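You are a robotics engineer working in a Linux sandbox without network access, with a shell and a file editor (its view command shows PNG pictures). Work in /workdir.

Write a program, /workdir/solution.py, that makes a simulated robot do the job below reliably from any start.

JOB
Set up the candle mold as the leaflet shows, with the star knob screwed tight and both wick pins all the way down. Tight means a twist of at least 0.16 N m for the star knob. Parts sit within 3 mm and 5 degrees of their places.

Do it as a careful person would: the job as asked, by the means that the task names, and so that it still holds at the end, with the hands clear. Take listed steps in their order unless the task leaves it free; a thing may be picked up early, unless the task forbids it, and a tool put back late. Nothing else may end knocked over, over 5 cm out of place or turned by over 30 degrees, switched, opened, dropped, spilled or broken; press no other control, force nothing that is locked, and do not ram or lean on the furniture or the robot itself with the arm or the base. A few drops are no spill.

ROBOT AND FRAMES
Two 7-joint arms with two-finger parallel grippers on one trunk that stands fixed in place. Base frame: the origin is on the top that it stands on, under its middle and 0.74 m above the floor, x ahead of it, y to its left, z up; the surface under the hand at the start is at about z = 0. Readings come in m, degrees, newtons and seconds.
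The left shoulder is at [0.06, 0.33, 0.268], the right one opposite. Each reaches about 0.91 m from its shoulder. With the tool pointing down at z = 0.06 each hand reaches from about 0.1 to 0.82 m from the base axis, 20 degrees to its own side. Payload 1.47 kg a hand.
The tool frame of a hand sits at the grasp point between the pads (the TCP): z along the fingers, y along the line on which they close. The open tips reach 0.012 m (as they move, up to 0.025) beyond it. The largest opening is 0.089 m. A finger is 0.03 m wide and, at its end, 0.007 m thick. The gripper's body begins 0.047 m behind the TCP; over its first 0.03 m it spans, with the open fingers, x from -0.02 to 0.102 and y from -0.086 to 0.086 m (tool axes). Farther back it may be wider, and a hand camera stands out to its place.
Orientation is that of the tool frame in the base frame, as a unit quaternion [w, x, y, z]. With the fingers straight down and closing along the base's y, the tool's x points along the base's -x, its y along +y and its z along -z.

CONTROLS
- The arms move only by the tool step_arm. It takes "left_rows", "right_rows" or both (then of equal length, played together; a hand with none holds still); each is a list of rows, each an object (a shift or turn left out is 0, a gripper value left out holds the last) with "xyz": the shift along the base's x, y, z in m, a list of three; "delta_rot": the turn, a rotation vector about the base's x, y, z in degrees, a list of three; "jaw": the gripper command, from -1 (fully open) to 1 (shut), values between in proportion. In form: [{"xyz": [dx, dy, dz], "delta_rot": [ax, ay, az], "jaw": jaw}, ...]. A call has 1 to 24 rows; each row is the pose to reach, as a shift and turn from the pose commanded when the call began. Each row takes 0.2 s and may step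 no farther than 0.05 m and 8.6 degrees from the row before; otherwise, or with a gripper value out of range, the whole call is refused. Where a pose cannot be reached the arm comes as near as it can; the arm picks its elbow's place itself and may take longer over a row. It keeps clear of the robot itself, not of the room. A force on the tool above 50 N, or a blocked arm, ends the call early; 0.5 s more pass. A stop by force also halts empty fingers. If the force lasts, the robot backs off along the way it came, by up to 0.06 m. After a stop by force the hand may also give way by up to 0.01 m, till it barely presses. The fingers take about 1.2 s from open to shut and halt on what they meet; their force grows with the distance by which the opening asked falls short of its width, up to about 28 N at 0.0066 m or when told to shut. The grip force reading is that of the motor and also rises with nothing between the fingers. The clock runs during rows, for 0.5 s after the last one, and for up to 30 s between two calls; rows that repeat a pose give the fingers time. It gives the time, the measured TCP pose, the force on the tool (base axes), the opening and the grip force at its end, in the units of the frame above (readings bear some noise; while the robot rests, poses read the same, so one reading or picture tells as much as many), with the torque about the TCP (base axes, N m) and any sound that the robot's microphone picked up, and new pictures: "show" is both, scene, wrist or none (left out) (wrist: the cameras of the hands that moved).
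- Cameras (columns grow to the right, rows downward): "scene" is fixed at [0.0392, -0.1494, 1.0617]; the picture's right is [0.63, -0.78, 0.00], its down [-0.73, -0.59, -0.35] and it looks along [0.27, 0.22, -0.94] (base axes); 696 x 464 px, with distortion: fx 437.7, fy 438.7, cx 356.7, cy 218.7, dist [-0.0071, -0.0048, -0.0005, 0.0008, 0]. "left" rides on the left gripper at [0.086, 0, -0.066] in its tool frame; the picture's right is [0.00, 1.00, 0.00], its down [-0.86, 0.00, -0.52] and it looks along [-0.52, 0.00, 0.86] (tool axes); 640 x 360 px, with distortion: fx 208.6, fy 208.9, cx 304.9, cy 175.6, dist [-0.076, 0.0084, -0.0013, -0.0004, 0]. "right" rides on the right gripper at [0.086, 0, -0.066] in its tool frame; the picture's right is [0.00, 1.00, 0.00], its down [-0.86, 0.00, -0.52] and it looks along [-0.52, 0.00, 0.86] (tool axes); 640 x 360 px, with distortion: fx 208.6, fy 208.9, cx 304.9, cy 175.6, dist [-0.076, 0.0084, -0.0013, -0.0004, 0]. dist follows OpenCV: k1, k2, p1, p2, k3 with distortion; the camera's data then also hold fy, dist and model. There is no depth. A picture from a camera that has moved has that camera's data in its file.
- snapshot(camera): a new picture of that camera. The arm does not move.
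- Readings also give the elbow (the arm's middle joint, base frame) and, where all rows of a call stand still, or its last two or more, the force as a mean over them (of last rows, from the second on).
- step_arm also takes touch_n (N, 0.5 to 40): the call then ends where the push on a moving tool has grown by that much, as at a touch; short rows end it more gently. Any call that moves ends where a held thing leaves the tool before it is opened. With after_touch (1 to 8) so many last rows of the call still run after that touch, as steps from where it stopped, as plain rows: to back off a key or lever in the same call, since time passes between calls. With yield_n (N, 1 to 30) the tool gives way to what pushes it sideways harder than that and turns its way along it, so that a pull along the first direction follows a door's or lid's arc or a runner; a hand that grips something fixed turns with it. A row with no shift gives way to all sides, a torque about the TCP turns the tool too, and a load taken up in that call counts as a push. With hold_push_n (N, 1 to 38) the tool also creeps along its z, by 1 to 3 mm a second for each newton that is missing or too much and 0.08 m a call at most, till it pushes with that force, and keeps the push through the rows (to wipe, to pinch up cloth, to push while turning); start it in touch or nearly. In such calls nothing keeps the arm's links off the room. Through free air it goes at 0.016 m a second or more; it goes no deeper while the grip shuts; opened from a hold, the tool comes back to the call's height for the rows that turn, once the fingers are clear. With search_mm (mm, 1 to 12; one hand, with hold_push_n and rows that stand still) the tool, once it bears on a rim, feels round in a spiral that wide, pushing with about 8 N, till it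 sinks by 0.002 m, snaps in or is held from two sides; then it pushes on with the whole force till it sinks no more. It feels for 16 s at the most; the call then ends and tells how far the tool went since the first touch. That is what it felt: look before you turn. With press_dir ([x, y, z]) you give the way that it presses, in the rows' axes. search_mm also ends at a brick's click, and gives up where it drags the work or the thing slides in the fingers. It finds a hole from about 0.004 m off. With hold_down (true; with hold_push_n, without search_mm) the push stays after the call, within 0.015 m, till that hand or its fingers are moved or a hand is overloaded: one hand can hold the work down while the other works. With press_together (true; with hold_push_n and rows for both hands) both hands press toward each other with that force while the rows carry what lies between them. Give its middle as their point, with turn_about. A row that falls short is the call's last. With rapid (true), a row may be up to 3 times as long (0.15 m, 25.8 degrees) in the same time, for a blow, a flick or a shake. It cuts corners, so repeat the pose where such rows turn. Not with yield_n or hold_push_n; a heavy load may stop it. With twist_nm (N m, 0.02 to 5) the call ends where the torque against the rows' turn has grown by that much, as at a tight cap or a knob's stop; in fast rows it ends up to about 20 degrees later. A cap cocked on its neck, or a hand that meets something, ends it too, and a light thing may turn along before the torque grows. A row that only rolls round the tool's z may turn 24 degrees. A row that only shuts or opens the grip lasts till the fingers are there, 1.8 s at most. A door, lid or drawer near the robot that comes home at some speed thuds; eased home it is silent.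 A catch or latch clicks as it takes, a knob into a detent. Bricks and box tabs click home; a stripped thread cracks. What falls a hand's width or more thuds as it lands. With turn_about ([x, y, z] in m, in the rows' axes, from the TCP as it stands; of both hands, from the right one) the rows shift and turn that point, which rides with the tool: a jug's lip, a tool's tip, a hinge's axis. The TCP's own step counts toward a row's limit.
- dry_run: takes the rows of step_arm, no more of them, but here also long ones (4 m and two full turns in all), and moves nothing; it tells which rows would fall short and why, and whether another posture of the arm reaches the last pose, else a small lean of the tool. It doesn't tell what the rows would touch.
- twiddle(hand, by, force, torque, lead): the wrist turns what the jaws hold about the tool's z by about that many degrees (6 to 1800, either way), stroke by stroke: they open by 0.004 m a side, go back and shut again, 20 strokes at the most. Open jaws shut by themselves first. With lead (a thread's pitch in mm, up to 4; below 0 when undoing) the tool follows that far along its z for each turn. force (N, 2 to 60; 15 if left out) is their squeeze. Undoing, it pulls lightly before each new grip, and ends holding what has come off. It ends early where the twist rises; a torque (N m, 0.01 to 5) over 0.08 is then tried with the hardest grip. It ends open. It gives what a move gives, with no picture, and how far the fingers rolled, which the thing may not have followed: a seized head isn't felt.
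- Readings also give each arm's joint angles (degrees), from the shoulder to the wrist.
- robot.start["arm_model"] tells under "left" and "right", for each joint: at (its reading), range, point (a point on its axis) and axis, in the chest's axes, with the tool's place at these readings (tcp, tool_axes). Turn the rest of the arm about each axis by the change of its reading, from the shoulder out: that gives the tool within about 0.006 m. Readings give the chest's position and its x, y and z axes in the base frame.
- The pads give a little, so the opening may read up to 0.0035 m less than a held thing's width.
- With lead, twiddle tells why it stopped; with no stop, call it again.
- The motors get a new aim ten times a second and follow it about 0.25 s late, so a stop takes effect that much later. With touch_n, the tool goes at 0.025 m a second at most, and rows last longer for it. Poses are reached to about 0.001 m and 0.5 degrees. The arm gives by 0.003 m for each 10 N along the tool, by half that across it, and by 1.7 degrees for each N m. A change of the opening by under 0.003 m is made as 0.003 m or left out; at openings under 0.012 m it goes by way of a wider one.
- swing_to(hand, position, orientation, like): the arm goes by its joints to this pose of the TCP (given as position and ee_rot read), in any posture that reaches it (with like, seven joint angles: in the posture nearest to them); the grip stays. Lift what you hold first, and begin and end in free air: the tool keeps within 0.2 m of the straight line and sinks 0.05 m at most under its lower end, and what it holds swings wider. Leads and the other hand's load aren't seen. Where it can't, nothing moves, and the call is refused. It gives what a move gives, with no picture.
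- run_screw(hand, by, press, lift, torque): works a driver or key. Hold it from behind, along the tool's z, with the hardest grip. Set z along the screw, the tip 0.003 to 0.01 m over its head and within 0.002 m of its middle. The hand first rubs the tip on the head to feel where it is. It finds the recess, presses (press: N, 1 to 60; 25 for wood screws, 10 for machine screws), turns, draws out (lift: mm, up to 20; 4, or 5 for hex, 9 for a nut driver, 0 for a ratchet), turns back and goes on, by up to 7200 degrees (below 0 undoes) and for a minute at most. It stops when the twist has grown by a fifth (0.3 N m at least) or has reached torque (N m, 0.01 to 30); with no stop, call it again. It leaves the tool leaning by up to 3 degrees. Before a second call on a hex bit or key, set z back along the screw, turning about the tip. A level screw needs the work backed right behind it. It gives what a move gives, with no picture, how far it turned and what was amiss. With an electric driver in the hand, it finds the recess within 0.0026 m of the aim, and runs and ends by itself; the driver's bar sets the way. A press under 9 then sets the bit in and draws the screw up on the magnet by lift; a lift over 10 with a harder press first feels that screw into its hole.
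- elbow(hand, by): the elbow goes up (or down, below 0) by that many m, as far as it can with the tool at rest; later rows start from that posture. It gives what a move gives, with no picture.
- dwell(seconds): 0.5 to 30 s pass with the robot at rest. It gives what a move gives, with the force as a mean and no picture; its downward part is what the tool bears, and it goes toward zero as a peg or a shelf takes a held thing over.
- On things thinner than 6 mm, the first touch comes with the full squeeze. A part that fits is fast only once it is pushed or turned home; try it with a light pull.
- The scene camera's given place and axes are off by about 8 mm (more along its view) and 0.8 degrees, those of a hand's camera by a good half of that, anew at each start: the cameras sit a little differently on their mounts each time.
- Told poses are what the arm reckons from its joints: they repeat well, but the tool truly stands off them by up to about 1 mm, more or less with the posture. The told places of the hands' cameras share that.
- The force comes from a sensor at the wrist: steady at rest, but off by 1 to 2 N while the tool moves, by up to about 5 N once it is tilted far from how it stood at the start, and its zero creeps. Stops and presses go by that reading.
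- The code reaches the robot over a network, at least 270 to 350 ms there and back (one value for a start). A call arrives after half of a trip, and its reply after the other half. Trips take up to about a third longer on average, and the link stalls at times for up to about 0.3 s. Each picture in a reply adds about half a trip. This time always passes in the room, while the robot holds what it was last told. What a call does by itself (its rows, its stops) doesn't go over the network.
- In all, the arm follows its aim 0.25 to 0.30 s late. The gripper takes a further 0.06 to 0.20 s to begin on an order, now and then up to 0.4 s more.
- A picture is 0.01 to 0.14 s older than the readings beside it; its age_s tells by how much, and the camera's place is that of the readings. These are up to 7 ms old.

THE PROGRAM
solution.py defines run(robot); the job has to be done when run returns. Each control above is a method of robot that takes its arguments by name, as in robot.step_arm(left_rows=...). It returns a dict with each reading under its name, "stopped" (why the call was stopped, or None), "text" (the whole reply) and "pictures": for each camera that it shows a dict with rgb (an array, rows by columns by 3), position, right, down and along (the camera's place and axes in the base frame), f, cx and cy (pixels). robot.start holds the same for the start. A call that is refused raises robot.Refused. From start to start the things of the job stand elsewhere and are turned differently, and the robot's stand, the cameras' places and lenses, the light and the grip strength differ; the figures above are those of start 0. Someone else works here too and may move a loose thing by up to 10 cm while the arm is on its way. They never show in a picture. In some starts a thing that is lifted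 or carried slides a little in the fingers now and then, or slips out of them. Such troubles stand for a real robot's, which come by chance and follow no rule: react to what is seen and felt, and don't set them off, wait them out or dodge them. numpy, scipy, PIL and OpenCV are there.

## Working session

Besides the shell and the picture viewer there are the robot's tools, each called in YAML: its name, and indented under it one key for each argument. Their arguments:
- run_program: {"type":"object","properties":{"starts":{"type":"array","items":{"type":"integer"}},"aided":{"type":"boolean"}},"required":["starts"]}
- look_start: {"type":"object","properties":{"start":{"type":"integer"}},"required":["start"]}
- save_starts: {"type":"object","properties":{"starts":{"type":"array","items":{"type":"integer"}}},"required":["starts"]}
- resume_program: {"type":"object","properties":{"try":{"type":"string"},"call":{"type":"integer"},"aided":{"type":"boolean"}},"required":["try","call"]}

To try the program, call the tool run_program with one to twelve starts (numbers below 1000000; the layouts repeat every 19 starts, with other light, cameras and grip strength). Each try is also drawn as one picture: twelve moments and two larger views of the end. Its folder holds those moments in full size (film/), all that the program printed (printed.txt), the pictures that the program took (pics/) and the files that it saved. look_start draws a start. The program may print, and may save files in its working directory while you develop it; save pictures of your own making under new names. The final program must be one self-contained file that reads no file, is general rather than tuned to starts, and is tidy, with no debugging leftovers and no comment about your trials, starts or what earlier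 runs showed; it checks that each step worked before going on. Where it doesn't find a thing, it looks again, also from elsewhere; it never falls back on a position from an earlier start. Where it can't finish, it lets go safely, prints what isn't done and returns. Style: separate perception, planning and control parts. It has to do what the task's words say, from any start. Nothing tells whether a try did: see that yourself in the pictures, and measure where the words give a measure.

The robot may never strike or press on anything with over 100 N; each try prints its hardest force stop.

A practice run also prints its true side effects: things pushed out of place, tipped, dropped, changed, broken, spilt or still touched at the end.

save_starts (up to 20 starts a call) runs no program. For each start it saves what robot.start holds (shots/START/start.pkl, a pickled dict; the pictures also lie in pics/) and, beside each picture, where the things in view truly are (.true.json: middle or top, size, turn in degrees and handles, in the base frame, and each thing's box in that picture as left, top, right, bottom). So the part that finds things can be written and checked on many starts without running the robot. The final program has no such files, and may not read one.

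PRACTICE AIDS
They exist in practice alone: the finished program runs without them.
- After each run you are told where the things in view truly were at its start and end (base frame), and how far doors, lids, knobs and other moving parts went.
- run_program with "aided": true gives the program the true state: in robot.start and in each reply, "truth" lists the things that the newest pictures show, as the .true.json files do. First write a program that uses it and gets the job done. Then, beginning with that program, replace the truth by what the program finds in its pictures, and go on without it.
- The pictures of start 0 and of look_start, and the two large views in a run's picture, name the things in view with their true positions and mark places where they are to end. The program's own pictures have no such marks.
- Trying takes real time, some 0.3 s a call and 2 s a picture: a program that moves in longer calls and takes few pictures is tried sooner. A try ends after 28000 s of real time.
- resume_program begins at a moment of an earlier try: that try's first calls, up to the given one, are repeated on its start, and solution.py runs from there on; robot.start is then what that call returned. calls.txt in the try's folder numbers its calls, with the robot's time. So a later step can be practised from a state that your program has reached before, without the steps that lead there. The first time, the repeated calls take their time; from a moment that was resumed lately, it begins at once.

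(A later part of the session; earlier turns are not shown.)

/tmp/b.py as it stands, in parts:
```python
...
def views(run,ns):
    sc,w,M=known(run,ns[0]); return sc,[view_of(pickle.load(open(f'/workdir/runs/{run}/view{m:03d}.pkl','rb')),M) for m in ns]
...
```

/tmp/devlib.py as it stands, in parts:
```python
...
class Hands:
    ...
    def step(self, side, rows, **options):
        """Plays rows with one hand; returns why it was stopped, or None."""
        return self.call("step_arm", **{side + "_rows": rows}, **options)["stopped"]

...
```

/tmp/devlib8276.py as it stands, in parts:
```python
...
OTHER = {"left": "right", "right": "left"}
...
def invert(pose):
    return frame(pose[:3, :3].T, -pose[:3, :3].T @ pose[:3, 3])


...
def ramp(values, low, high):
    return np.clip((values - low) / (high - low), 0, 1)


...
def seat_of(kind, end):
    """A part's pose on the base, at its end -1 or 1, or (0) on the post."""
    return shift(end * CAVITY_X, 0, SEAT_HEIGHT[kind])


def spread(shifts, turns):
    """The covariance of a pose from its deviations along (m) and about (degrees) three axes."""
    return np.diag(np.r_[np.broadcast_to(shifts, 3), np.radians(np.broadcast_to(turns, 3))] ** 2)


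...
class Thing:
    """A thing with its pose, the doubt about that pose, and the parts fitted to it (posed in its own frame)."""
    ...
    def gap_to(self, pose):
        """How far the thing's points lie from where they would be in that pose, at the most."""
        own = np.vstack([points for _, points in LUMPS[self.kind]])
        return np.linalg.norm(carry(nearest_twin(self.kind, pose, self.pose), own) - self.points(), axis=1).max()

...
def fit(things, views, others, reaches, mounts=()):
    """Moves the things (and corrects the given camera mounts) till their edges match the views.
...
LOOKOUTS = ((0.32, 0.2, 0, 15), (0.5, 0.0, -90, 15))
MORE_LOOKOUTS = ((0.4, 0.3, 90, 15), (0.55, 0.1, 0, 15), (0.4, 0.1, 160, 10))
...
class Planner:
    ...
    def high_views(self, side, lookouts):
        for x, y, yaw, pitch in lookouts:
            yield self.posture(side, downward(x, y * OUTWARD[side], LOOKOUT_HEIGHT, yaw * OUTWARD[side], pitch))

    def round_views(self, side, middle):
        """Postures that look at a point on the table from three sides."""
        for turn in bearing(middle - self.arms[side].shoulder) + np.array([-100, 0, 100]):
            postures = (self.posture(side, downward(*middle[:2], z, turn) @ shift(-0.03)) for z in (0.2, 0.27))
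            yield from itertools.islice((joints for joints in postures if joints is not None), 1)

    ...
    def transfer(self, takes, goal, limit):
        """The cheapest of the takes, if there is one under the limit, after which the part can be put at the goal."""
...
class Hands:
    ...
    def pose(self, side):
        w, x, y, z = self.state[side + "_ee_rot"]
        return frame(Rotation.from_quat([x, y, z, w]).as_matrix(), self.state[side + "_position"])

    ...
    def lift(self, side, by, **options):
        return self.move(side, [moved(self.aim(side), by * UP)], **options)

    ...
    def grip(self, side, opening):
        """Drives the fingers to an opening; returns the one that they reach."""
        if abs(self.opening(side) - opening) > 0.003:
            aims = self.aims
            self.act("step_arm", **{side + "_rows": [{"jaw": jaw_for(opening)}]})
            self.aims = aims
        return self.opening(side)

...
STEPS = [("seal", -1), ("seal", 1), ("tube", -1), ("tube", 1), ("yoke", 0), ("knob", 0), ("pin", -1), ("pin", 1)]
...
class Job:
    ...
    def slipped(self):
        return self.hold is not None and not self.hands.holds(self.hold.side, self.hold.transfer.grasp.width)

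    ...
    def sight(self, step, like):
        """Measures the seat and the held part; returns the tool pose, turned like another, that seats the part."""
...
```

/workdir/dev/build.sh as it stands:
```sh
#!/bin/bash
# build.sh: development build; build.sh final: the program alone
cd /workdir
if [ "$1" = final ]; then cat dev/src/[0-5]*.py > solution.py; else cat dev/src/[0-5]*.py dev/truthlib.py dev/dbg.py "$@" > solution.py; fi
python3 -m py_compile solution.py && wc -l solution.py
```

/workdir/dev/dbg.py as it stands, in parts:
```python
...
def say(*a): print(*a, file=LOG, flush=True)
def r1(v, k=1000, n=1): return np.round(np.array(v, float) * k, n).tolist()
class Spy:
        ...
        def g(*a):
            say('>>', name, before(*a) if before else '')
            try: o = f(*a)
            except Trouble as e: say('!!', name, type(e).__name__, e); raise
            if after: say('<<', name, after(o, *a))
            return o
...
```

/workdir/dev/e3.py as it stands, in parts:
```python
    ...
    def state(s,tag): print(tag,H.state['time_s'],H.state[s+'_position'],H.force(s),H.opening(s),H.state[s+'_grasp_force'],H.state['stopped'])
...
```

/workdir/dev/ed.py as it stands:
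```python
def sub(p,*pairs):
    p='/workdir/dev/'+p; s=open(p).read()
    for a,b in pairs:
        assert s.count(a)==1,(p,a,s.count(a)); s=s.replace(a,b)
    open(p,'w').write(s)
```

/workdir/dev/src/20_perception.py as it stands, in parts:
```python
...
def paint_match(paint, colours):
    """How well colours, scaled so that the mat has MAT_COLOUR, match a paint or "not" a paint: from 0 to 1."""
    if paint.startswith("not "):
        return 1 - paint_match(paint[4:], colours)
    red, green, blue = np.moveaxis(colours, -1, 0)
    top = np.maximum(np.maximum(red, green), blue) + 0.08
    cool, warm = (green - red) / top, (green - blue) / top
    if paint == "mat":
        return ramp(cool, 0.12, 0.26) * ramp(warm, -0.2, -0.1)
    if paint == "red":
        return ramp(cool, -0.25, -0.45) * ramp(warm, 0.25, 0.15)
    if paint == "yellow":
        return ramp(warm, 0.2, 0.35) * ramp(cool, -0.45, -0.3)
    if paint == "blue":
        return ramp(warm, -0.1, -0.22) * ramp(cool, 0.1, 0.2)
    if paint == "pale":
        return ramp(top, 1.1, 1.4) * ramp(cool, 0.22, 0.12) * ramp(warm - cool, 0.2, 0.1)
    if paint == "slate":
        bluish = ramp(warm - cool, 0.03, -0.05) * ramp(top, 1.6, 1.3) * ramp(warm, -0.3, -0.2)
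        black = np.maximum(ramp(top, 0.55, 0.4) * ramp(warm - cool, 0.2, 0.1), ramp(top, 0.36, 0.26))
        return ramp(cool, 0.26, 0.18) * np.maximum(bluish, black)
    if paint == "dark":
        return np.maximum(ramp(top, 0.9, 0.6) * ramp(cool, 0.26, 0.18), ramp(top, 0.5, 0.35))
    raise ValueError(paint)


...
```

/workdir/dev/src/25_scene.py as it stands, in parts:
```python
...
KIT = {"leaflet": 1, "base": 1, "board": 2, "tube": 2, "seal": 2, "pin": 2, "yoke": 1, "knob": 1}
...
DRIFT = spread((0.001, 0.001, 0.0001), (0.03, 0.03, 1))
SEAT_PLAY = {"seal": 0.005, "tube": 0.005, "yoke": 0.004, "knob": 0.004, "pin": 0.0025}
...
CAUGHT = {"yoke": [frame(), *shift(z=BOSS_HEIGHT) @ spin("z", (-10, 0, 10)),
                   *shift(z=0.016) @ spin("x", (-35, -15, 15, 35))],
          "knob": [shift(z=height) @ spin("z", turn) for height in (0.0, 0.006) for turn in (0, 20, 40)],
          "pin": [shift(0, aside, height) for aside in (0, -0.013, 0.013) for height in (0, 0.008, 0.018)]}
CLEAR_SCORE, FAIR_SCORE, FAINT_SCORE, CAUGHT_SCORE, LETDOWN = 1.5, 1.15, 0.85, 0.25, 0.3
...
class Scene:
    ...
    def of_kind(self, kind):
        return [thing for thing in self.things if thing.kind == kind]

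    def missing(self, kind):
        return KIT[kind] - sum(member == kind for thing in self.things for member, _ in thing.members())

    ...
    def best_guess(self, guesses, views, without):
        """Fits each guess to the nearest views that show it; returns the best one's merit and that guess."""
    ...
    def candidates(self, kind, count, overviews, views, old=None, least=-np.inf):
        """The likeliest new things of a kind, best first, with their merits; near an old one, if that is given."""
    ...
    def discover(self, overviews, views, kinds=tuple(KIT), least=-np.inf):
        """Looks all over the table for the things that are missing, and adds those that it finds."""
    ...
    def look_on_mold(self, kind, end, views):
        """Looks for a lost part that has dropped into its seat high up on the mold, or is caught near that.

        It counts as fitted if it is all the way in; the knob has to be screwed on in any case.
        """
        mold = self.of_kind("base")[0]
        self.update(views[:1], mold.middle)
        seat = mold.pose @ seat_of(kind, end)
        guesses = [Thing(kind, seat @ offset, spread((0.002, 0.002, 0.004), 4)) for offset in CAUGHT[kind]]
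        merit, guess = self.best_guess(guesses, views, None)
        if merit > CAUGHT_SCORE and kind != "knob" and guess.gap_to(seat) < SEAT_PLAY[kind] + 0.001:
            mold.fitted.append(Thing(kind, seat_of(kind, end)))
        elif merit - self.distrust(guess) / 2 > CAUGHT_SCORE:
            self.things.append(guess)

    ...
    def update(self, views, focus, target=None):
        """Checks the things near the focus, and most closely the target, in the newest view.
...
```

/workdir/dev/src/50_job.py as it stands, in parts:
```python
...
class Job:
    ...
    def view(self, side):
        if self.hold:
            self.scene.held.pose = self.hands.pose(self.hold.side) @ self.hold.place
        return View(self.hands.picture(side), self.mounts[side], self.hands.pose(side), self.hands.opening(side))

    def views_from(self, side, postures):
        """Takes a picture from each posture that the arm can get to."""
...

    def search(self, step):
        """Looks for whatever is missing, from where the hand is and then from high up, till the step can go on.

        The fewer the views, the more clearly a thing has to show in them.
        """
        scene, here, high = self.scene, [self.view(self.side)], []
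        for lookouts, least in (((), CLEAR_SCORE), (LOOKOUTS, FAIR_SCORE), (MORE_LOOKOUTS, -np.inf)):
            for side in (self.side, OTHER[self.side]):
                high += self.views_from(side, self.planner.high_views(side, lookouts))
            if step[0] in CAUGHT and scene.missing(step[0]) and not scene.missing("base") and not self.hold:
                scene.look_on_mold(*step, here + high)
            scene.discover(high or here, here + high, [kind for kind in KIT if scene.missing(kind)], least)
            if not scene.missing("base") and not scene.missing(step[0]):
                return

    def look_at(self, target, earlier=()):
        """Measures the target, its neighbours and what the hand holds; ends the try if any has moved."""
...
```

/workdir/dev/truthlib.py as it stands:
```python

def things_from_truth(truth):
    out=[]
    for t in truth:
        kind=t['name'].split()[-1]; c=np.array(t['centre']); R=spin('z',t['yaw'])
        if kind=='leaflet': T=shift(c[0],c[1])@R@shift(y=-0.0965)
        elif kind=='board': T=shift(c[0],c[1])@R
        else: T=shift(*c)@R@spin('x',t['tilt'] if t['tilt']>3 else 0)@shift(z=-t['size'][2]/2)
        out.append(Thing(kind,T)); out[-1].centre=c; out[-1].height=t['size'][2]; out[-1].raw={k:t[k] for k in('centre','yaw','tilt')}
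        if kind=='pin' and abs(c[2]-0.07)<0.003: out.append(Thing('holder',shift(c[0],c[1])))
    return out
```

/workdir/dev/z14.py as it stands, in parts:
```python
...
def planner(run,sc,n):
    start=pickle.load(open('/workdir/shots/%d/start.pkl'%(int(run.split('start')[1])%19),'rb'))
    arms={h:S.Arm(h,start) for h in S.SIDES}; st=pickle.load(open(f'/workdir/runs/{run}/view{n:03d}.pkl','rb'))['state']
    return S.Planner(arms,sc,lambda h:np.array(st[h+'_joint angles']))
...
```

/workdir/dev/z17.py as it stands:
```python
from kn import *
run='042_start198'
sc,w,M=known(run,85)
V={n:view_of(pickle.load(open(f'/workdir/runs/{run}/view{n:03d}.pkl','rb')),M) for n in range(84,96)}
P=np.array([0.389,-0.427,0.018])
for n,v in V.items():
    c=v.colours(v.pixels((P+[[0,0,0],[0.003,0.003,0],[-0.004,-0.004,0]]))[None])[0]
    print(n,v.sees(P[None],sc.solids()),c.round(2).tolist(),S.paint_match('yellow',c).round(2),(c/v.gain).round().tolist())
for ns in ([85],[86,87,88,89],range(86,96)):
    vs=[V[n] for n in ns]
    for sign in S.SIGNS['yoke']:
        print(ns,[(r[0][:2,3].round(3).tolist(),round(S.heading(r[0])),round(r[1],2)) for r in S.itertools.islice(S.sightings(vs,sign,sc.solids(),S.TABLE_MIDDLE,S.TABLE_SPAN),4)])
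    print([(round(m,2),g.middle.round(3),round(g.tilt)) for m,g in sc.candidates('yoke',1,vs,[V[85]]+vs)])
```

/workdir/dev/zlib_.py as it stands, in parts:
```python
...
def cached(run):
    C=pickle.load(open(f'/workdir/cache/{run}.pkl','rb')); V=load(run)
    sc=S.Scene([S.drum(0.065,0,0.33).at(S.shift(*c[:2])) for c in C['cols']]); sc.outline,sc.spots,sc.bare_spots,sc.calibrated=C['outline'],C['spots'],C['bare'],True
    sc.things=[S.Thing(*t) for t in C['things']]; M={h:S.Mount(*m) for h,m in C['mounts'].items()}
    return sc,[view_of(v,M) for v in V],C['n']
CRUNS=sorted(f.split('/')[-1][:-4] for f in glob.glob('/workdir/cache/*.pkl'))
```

```bash
cd /workdir/dev; python3 - <<'E'
from ed import sub
sub('src/20_perception.py',('''    if paint == "yellow":
        return ramp(warm, 0.2, 0.35) * ramp(cool, -0.45, -0.3)
''','''    if paint == "yellow":
        washed_out = ramp(top, 1.5, 1.7) * ramp(warm - np.abs(cool), 0.04, 0.08)
        return np.maximum(ramp(warm, 0.2, 0.35) * ramp(cool, -0.45, -0.3), washed_out)
'''))
E
OMP_NUM_THREADS=1 python3 z17.py | tail -9; cat z15.py
```

```text
[85] [([0.388, -0.428], 60, 0.8), ([0.368, -0.468], 66, 0.54), ([0.408, -0.388], 60, 0.44), ([0.704, -0.264], 90, 0.36)]
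[85] [([0.856, -0.34], 0, 0.61), ([0.856, -0.408], 0, 0.6), ([0.856, -0.204], 0, 0.56), ([0.86, -0.272], 0, 0.46)]
[(np.float64(0.87), array([ 0.39 , -0.426,  0.009]), 0), (np.float64(0.47), array([ 0.368, -0.467,  0.009]), 0)]
[86, 87, 88, 89] [([0.388, -0.416], 60, 0.44), ([0.412, -0.376], 60, 0.37), ([0.912, 0.096], 90, 0.35), ([0.912, 0.02], 90, 0.34)]
[86, 87, 88, 89] [([0.924, 0.092], 0, 0.3), ([0.908, -0.124], 0, 0.29), ([0.908, 0.072], 0, 0.29), ([0.908, -0.06], 0, 0.29)]
[(np.float64(0.5), array([ 0.39 , -0.426,  0.009]), 0)]
range(86, 96) [([0.388, -0.42], 60, 0.54), ([0.412, -0.38], 60, 0.42), ([0.852, -0.356], 96, 0.34), ([0.368, -0.46], 60, 0.34)]
range(86, 96) [([0.932, -0.448], 0, 0.3), ([0.856, -0.364], 0, 0.25), ([0.888, -0.396], 0, 0.25), ([0.916, -0.404], 0, 0.24)]
[(np.float64(0.82), array([ 0.389, -0.427,  0.009]), 0)]
from zlib_ import *
k=int(sys.argv[1])
for run in CRUNS[k::2]:
    sc,W,n=cached(run); old=[t for t in sc.things if t.kind in('pin','knob')]
    sc.things=[t for t in sc.things if t.kind not in('pin','knob','holder')]
    sc.discover(W[:4],W[:n],('pin','knob')); out=[]
    for t in old:
        c=sc.of_kind(t.kind); g=min(c,key=lambda u:np.linalg.norm(u.middle-t.middle)) if c else None
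        if g is None or t.gap_to(g.pose)>0.003: out.append((t.kind,round(t.tilt),g and round(g.tilt),g and round(t.gap_to(g.pose)*1000)))
    kn=sc.of_kind('knob'); fl=[round(float(S.bore(w,kn[0],sc.solids(kn[0]))),1) for w in W[:n]] if kn else None
    print(run,out,[f for f in fl if f>0],flush=True)
```

```bash
cd /workdir/dev; python3 - <<'E'
from ed import sub
sub('src/25_scene.py',('''        It counts as fitted if it is all the way in; the knob has to be screwed on in any case.
        """
        mold = self.of_kind("base")[0]
        self.update(views[:1], mold.middle)
        seat = mold.pose @ seat_of(kind, end)
        guesses = [Thing(kind, seat @ offset, spread((0.002, 0.002, 0.004), 4)) for offset in CAUGHT[kind]]
        merit, guess = self.best_guess(guesses, views, None)
        if merit > CAUGHT_SCORE and kind != "knob" and guess.gap_to(seat) < SEAT_PLAY[kind] + 0.001:
''','''        It counts as fitted if views from several sides show it all the way in. The knob has to be screwed on in
        any case.
        """
        mold = self.of_kind("base")[0]
        mold.doubt = 9 * DRIFT
        fit([mold], views, self.things, (5, 3, 2))
        seat = mold.pose @ seat_of(kind, end)
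        guesses = [Thing(kind, seat @ offset, spread((0.002, 0.002, 0.004), 4)) for offset in CAUGHT[kind]]
        merit, guess = self.best_guess(guesses, views, None)
        if merit > CAUGHT_SCORE and kind != "knob" and len(views) > 1 and guess.gap_to(seat) < SEAT_PLAY[kind]:
'''))
sub('src/50_job.py',('''    def search(self, step):
        """Looks for whatever is missing, from where the hand is and then from high up, till the step can go on.

        The fewer the views, the more clearly a thing has to show in them.
        """
        scene, here, high = self.scene, [self.view(self.side)], []
        for lookouts, least in (((), CLEAR_SCORE), (LOOKOUTS, FAIR_SCORE), (MORE_LOOKOUTS, -np.inf)):
            for side in (self.side, OTHER[self.side]):
                high += self.views_from(side, self.planner.high_views(side, lookouts))
            if step[0] in CAUGHT and scene.missing(step[0]) and not scene.missing("base") and not self.hold:
                scene.look_on_mold(*step, here + high)
            scene.discover(high or here, here + high, [kind for kind in KIT if scene.missing(kind)], least)
''','''    def search(self, step):
        """Looks for what is missing, from where the hand is, round the mold and from high up, till the step can go on.

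        The fewer the views, the more clearly a thing has to show in them.
        """
        scene, near, high = self.scene, [self.view(self.side)], []
        if step[0] in CAUGHT and scene.missing(step[0]) and not scene.missing("base") and not self.hold:
            scene.update(near, self.mold.middle)
            close = list(self.views_from(self.side, self.planner.round_views(self.side, self.mold.middle)))
            scene.look_on_mold(*step, close or near)
            near += close
        for lookouts, least in (((), CLEAR_SCORE), (LOOKOUTS, FAIR_SCORE), (MORE_LOOKOUTS, -np.inf)):
            for side in (self.side, OTHER[self.side]):
                high += self.views_from(side, self.planner.high_views(side, lookouts))
            scene.discover(high or near, near + high, [kind for kind in KIT if scene.missing(kind)], least)
'''))
E
cat zlib_.py; cat > z19.py <<'E'
from zlib_ import *
k=int(sys.argv[1])
for run in CRUNS[k::2]:
    sc,W,n=cached(run); old=[t for t in sc.things if t.kind in('yoke',)]
    sc.things=[t for t in sc.things if t.kind not in('yoke','pin','knob','holder')]
    c=list(sc.candidates('yoke',1,W[:4],W[:n]))
    print(run,[(round(float(m),2),round(old[0].gap_to(g.pose)*1000,1)) for m,g in c],flush=True)
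E
export OMP_NUM_THREADS=1; (python3 z19.py 0 > /tmp/a0 & python3 z19.py 1 > /tmp/a1; wait); cat /tmp/a0 /tmp/a1
```

```text
from data import *
def cached(run):
    C=pickle.load(open(f'/workdir/cache/{run}.pkl','rb')); V=load(run)
    sc=S.Scene([S.drum(0.065,0,0.33).at(S.shift(*c[:2])) for c in C['cols']]); sc.outline,sc.spots,sc.bare_spots,sc.calibrated=C['outline'],C['spots'],C['bare'],True
    sc.things=[S.Thing(*t) for t in C['things']]; M={h:S.Mount(*m) for h,m in C['mounts'].items()}
    return sc,[view_of(v,M) for v in V],C['n']
CRUNS=sorted(f.split('/')[-1][:-4] for f in glob.glob('/workdir/cache/*.pkl'))
027_start77 [(0.57, np.float64(0.0)), (0.33, np.float64(185.8)), (0.32, np.float64(193.2))]
027_start79 [(0.86, np.float64(0.0)), (0.45, np.float64(44.2)), (0.24, np.float64(190.7))]
027_start81 [(0.49, np.float64(0.8)), (0.28, np.float64(191.3)), (0.26, np.float64(191.6))]
027_start83 [(0.77, np.float64(1.7)), (0.32, np.float64(190.9)), (0.31, np.float64(191.9))]
027_start86 [(0.88, np.float64(0.3)), (0.32, np.float64(192.7)), (0.33, np.float64(189.9))]
027_start89 [(0.87, np.float64(0.5)), (0.42, np.float64(43.9)), (0.29, np.float64(191.1))]
028_start121 [(0.7, np.float64(0.9)), (0.3, np.float64(45.1)), (0.3, np.float64(190.5))]
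028_start91 [(0.7, np.float64(2.2)), (0.28, np.float64(42.8)), (0.26, np.float64(190.4))]
028_start93 [(0.77, np.float64(0.5)), (0.31, np.float64(43.8)), (0.24, np.float64(190.4))]
028_start95 [(0.86, np.float64(0.4)), (0.33, np.float64(51.3)), (0.32, np.float64(53.7))]
028_start98 [(0.88, np.float64(0.0)), (0.47, np.float64(43.6)), (0.3, np.float64(191.8))]
037_start122 [(0.55, np.float64(0.9)), (0.32, np.float64(189.5)), (0.29, np.float64(191.4))]
037_start124 [(0.62, np.float64(0.5)), (0.34, np.float64(189.7)), (0.32, np.float64(191.0))]
037_start127 [(0.87, np.float64(0.2)), (0.32, np.float64(190.9)), (0.3, np.float64(190.4))]
037_start129 [(0.8, np.float64(0.2)), (0.3, np.float64(42.7)), (0.29, np.float64(190.2))]
037_start131 [(0.81, np.float64(0.2)), (0.33, np.float64(42.8)), (0.28, np.float64(52.0))]
037_start133 [(0.89, np.float64(0.0)), (0.36, np.float64(43.3)), (0.27, np.float64(191.2))]
038_start140 [(0.65, np.float64(0.1)), (0.32, np.float64(42.5)), (0.32, np.float64(190.4))]
038_start143 [(0.74, np.float64(2.0)), (0.3, np.float64(44.1)), (0.27, np.float64(188.6))]
038_start148 [(0.41, np.float64(152.0)), (0.3, np.float64(189.5)), (0.27, np.float64(192.2))]
038_start152 [(0.79, np.float64(1.2)), (0.29, np.float64(191.6)), (0.29, np.float64(190.4))]
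038_start160 [(0.52, np.float64(0.3)), (0.31, np.float64(189.9)), (0.29, np.float64(192.4))]
038_start166 [(0.51, np.float64(0.7)), (0.3, np.float64(192.4)), (0.3, np.float64(189.9))]
027_start78 [(0.89, np.float64(0.0)), (0.42, np.float64(43.5)), (0.31, np.float64(191.1))]
027_start80 [(0.91, np.float64(0.0)), (0.41, np.float64(43.7)), (0.29, np.float64(190.0))]
027_start82 [(0.69, np.float64(0.0)), (0.28, np.float64(191.5))]
027_start84 [(0.67, np.float64(0.3)), (0.3, np.float64(191.0)), (0.28, np.float64(190.8))]
027_start87 [(0.86, np.float64(0.1)), (0.36, np.float64(43.0)), (0.3, np.float64(190.2))]
028_start120 [(0.89, np.float64(0.0)), (0.46, np.float64(43.2)), (0.29, np.float64(53.0))]
028_start90 [(0.62, np.float64(0.4)), (0.31, np.float64(191.2)), (0.3, np.float64(47.4))]
028_start92 [(0.79, np.float64(0.1)), (0.32, np.float64(191.0)), (0.33, np.float64(190.5))]
028_start94 [(0.64, np.float64(0.7)), (0.35, np.float64(189.6)), (0.35, np.float64(191.1))]
028_start96 [(0.74, np.float64(0.1)), (0.33, np.float64(42.7)), (0.31, np.float64(185.0))]
028_start99 [(0.83, np.float64(0.8)), (0.38, np.float64(43.9)), (0.3, np.float64(189.9))]
037_start123 [(0.89, np.float64(0.0)), (0.45, np.float64(43.5)), (0.31, np.float64(190.1))]
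037_start125 [(0.88, np.float64(0.2)), (0.33, np.float64(190.8)), (0.32, np.float64(190.0))]
037_start128 [(0.75, np.float64(0.3)), (0.3, np.float64(192.0)), (0.31, np.float64(51.7))]
037_start130 [(0.9, np.float64(0.1)), (0.35, np.float64(47.7)), (0.34, np.float64(54.0))]
037_start132 [(0.59, np.float64(0.2)), (0.33, np.float64(190.3)), (0.33, np.float64(189.9))]
037_start134 [(0.67, np.float64(0.2)), (0.29, np.float64(190.6)), (0.28, np.float64(186.0))]
038_start141 [(0.54, np.float64(1.1)), (0.28, np.float64(189.9)), (0.25, np.float64(190.4))]
038_start147 [(0.67, np.float64(0.6)), (0.3, np.float64(190.1)), (0.29, np.float64(191.9))]
038_start151 [(0.48, np.float64(0.2)), (0.33, np.float64(189.7)), (0.32, np.float64(191.7))]
038_start159 [(0.74, np.float64(0.3)), (0.32, np.float64(43.2)), (0.29, np.float64(52.3))]
038_start162 [(0.88, np.float64(0.1)), (0.33, np.float64(190.0)), (0.33, np.float64(190.4))]
038_start167 [(0.71, np.float64(2.3)), (0.31, np.float64(42.6)), (0.28, np.float64(193.3))]
```

```bash
cd /workdir/dev; export OMP_NUM_THREADS=1; (SRC=src_bak_042 python3 z19.py 0 > /tmp/b0 & SRC=src_bak_042 python3 z19.py 1 > /tmp/b1; wait); paste <(cat /tmp/a0 /tmp/a1 | sed 's/np.float64//g' | cut -c1-50) <(cat /tmp/b0 /tmp/b1| sed 's/np.float64//g' | cut -d' ' -f2- | cut -c1-60)
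```

```text
027_start77 [(0.57, (0.0)), (0.33, (185.8)), (0.32	[(0.57, (0.0)), (0.33, (185.8)), (0.32, (193.2))]
027_start79 [(0.86, (0.0)), (0.45, (44.2)), (0.24,	[(0.86, (0.0)), (0.45, (44.2)), (0.24, (190.7))]
027_start81 [(0.49, (0.8)), (0.28, (191.3)), (0.26	[(0.49, (0.8)), (0.28, (191.3)), (0.26, (191.6))]
027_start83 [(0.77, (1.7)), (0.32, (190.9)), (0.31	[(0.74, (1.7)), (0.31, (191.9)), (0.31, (190.8))]
027_start86 [(0.88, (0.3)), (0.32, (192.7)), (0.33	[(0.88, (0.3)), (0.32, (192.8)), (0.33, (189.9))]
027_start89 [(0.87, (0.5)), (0.42, (43.9)), (0.29,	[(0.87, (0.5)), (0.42, (43.9)), (0.29, (191.1))]
028_start121 [(0.7, (0.9)), (0.3, (45.1)), (0.3, (	[(0.7, (0.8)), (0.31, (45.3)), (0.3, (190.5))]
028_start91 [(0.7, (2.2)), (0.28, (42.8)), (0.26, 	[(0.67, (2.2)), (0.28, (42.8)), (0.26, (190.4))]
028_start93 [(0.77, (0.5)), (0.31, (43.8)), (0.24,	[(0.77, (0.6)), (0.31, (43.8)), (0.24, (190.5))]
028_start95 [(0.86, (0.4)), (0.33, (51.3)), (0.32,	[(0.86, (0.4)), (0.33, (51.3)), (0.32, (53.7))]
028_start98 [(0.88, (0.0)), (0.47, (43.6)), (0.3, 	[(0.88, (0.0)), (0.47, (43.6)), (0.3, (191.8))]
037_start122 [(0.55, (0.9)), (0.32, (189.5)), (0.2	[(0.54, (1.0)), (0.31, (189.5)), (0.29, (191.4))]
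037_start124 [(0.62, (0.5)), (0.34, (189.7)), (0.3	[(0.63, (0.5)), (0.34, (189.7)), (0.32, (191.0))]
037_start127 [(0.87, (0.2)), (0.32, (190.9)), (0.3	[(0.87, (0.2)), (0.32, (190.9)), (0.3, (190.4))]
037_start129 [(0.8, (0.2)), (0.3, (42.7)), (0.29, 	[(0.79, (0.2)), (0.3, (42.7)), (0.29, (190.1))]
037_start131 [(0.81, (0.2)), (0.33, (42.8)), (0.28	[(0.81, (0.2)), (0.33, (42.8)), (0.28, (52.0))]
037_start133 [(0.89, (0.0)), (0.36, (43.3)), (0.27	[(0.89, (0.0)), (0.36, (43.3)), (0.27, (191.2))]
038_start140 [(0.65, (0.1)), (0.32, (42.5)), (0.32	[(0.64, (0.1)), (0.32, (190.4)), (0.32, (190.9))]
038_start143 [(0.74, (2.0)), (0.3, (44.1)), (0.27,	[(0.74, (2.1)), (0.3, (44.0)), (0.27, (188.6))]
038_start148 [(0.41, (152.0)), (0.3, (189.5)), (0.	[(0.41, (152.0)), (0.3, (189.5)), (0.27, (192.2))]
038_start152 [(0.79, (1.2)), (0.29, (191.6)), (0.2	[(0.79, (1.2)), (0.29, (191.6)), (0.28, (190.5))]
038_start160 [(0.52, (0.3)), (0.31, (189.9)), (0.2	[(0.52, (0.3)), (0.31, (189.9)), (0.29, (192.4))]
038_start166 [(0.51, (0.7)), (0.3, (192.4)), (0.3,	[(0.51, (0.7)), (0.31, (192.3)), (0.3, (189.9))]
027_start78 [(0.89, (0.0)), (0.42, (43.5)), (0.31,	[(0.89, (0.0)), (0.42, (43.5)), (0.31, (191.1))]
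027_start80 [(0.91, (0.0)), (0.41, (43.7)), (0.29,	[(0.9, (0.0)), (0.41, (43.7)), (0.29, (190.0))]
027_start82 [(0.69, (0.0)), (0.28, (191.5))]	[(0.69, (0.0)), (0.28, (191.5))]
027_start84 [(0.67, (0.3)), (0.3, (191.0)), (0.28,	[(0.67, (0.4)), (0.3, (191.1)), (0.28, (190.7))]
027_start87 [(0.86, (0.1)), (0.36, (43.0)), (0.3, 	[(0.86, (0.1)), (0.36, (43.0)), (0.31, (190.2))]
028_start120 [(0.89, (0.0)), (0.46, (43.2)), (0.29	[(0.89, (0.0)), (0.46, (43.2)), (0.29, (53.0))]
028_start90 [(0.62, (0.4)), (0.31, (191.2)), (0.3,	[(0.62, (0.4)), (0.31, (191.2)), (0.3, (47.4))]
028_start92 [(0.79, (0.1)), (0.32, (191.0)), (0.33	[(0.8, (0.1)), (0.32, (191.1)), (0.33, (190.5))]
028_start94 [(0.64, (0.7)), (0.35, (189.6)), (0.35	[(0.61, (0.8)), (0.35, (189.6)), (0.34, (191.0))]
028_start96 [(0.74, (0.1)), (0.33, (42.7)), (0.31,	[(0.74, (0.1)), (0.33, (42.7)), (0.31, (185.0))]
028_start99 [(0.83, (0.8)), (0.38, (43.9)), (0.3, 	[(0.83, (0.8)), (0.38, (43.9)), (0.3, (189.9))]
037_start123 [(0.89, (0.0)), (0.45, (43.5)), (0.31	[(0.88, (0.1)), (0.45, (43.5)), (0.31, (190.1))]
037_start125 [(0.88, (0.2)), (0.33, (190.8)), (0.3	[(0.88, (0.2)), (0.33, (190.8)), (0.32, (190.0))]
037_start128 [(0.75, (0.3)), (0.3, (192.0)), (0.31	[(0.75, (0.3)), (0.3, (192.0)), (0.31, (51.9))]
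037_start130 [(0.9, (0.1)), (0.35, (47.7)), (0.34,	[(0.9, (0.1)), (0.35, (47.7)), (0.34, (54.0))]
037_start132 [(0.59, (0.2)), (0.33, (190.3)), (0.3	[(0.58, (0.2)), (0.33, (189.9)), (0.32, (190.3))]
037_start134 [(0.67, (0.2)), (0.29, (190.6)), (0.2	[(0.67, (0.2)), (0.28, (190.7)), (0.28, (186.0))]
038_start141 [(0.54, (1.1)), (0.28, (189.9)), (0.2	[(0.56, (1.1)), (0.28, (189.9)), (0.25, (190.3))]
038_start147 [(0.67, (0.6)), (0.3, (190.1)), (0.29	[(0.67, (0.6)), (0.3, (190.1)), (0.29, (191.9))]
038_start151 [(0.48, (0.2)), (0.33, (189.7)), (0.3	[(0.47, (151.0)), (0.33, (189.7)), (0.32, (191.7))]
038_start159 [(0.74, (0.3)), (0.32, (43.2)), (0.29	[(0.7, (0.3)), (0.32, (44.3)), (0.29, (52.3))]
038_start162 [(0.88, (0.1)), (0.33, (190.0)), (0.3	[(0.88, (0.1)), (0.32, (191.8)), (0.33, (190.4))]
038_start167 [(0.71, (2.3)), (0.31, (42.6)), (0.28	[(0.71, (2.2)), (0.31, (42.6)), (0.27, (193.3))]
```

```bash
cd /workdir/dev; cat > x_drop3.py <<'E'


# ---- practice only: lets parts fall over their seats, to try the recovery
def prepare(job, spy):
    rng = np.random.default_rng(int(abs(job.hands.state['left_position'][0] * 1e4 + job.hands.state['right_position'][1] * 1e7)) + int(spy.start['pictures']['left']['rgb'].sum()))
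    steps = [STEPS[i] for i, p in ((4, 0.4), (5, 0.25), (6, 1), (7, 1)) if rng.random() < p]
    todo = {step: 2 for step in steps}
    print('drops', {f'{k}{e}': v for (k, e), v in todo.items()})
    seen = Counter(); sight = job.sight
    def new_sight(step, like):
        seen[step] += 1
        if todo.get(step) == seen[step] and not job.slipped():
            side = job.hold.side
            if step[0] == 'pin': job.hands.lift(side, -rng.choice([0, 0.012, 0.02]))
            say('## DROP', job.scene.held.kind, r1(job.hands.pose(side)[:3, 3]))
            job.hands.grip(side, job.hold.transfer.grasp.wide); job.hands.grip(side, 0)
        return sight(step, like)
    job.sight = new_sight
    scene = job.scene; look, best = scene.look_on_mold, scene.best_guess
    def new_look(kind, end, views):
        def new_best(*a):
            merit, guess = best(*a); T = invert(job.mold.pose @ seat_of(kind, end)) @ guess.pose
            say('## ONMOLD', kind, end, len(views), round(float(merit), 2), r1(T[:3, 3]), round(guess.tilt, 1), r1(guess.gap_to(job.mold.pose @ seat_of(kind, end)))); return merit, guess
        scene.best_guess = new_best
        try: return look(kind, end, views)
        finally: scene.best_guess = best
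    scene.look_on_mold = new_look
E
cd ..; dev/build.sh dev/x_drop3.py
```

```text
2400 solution.py
```

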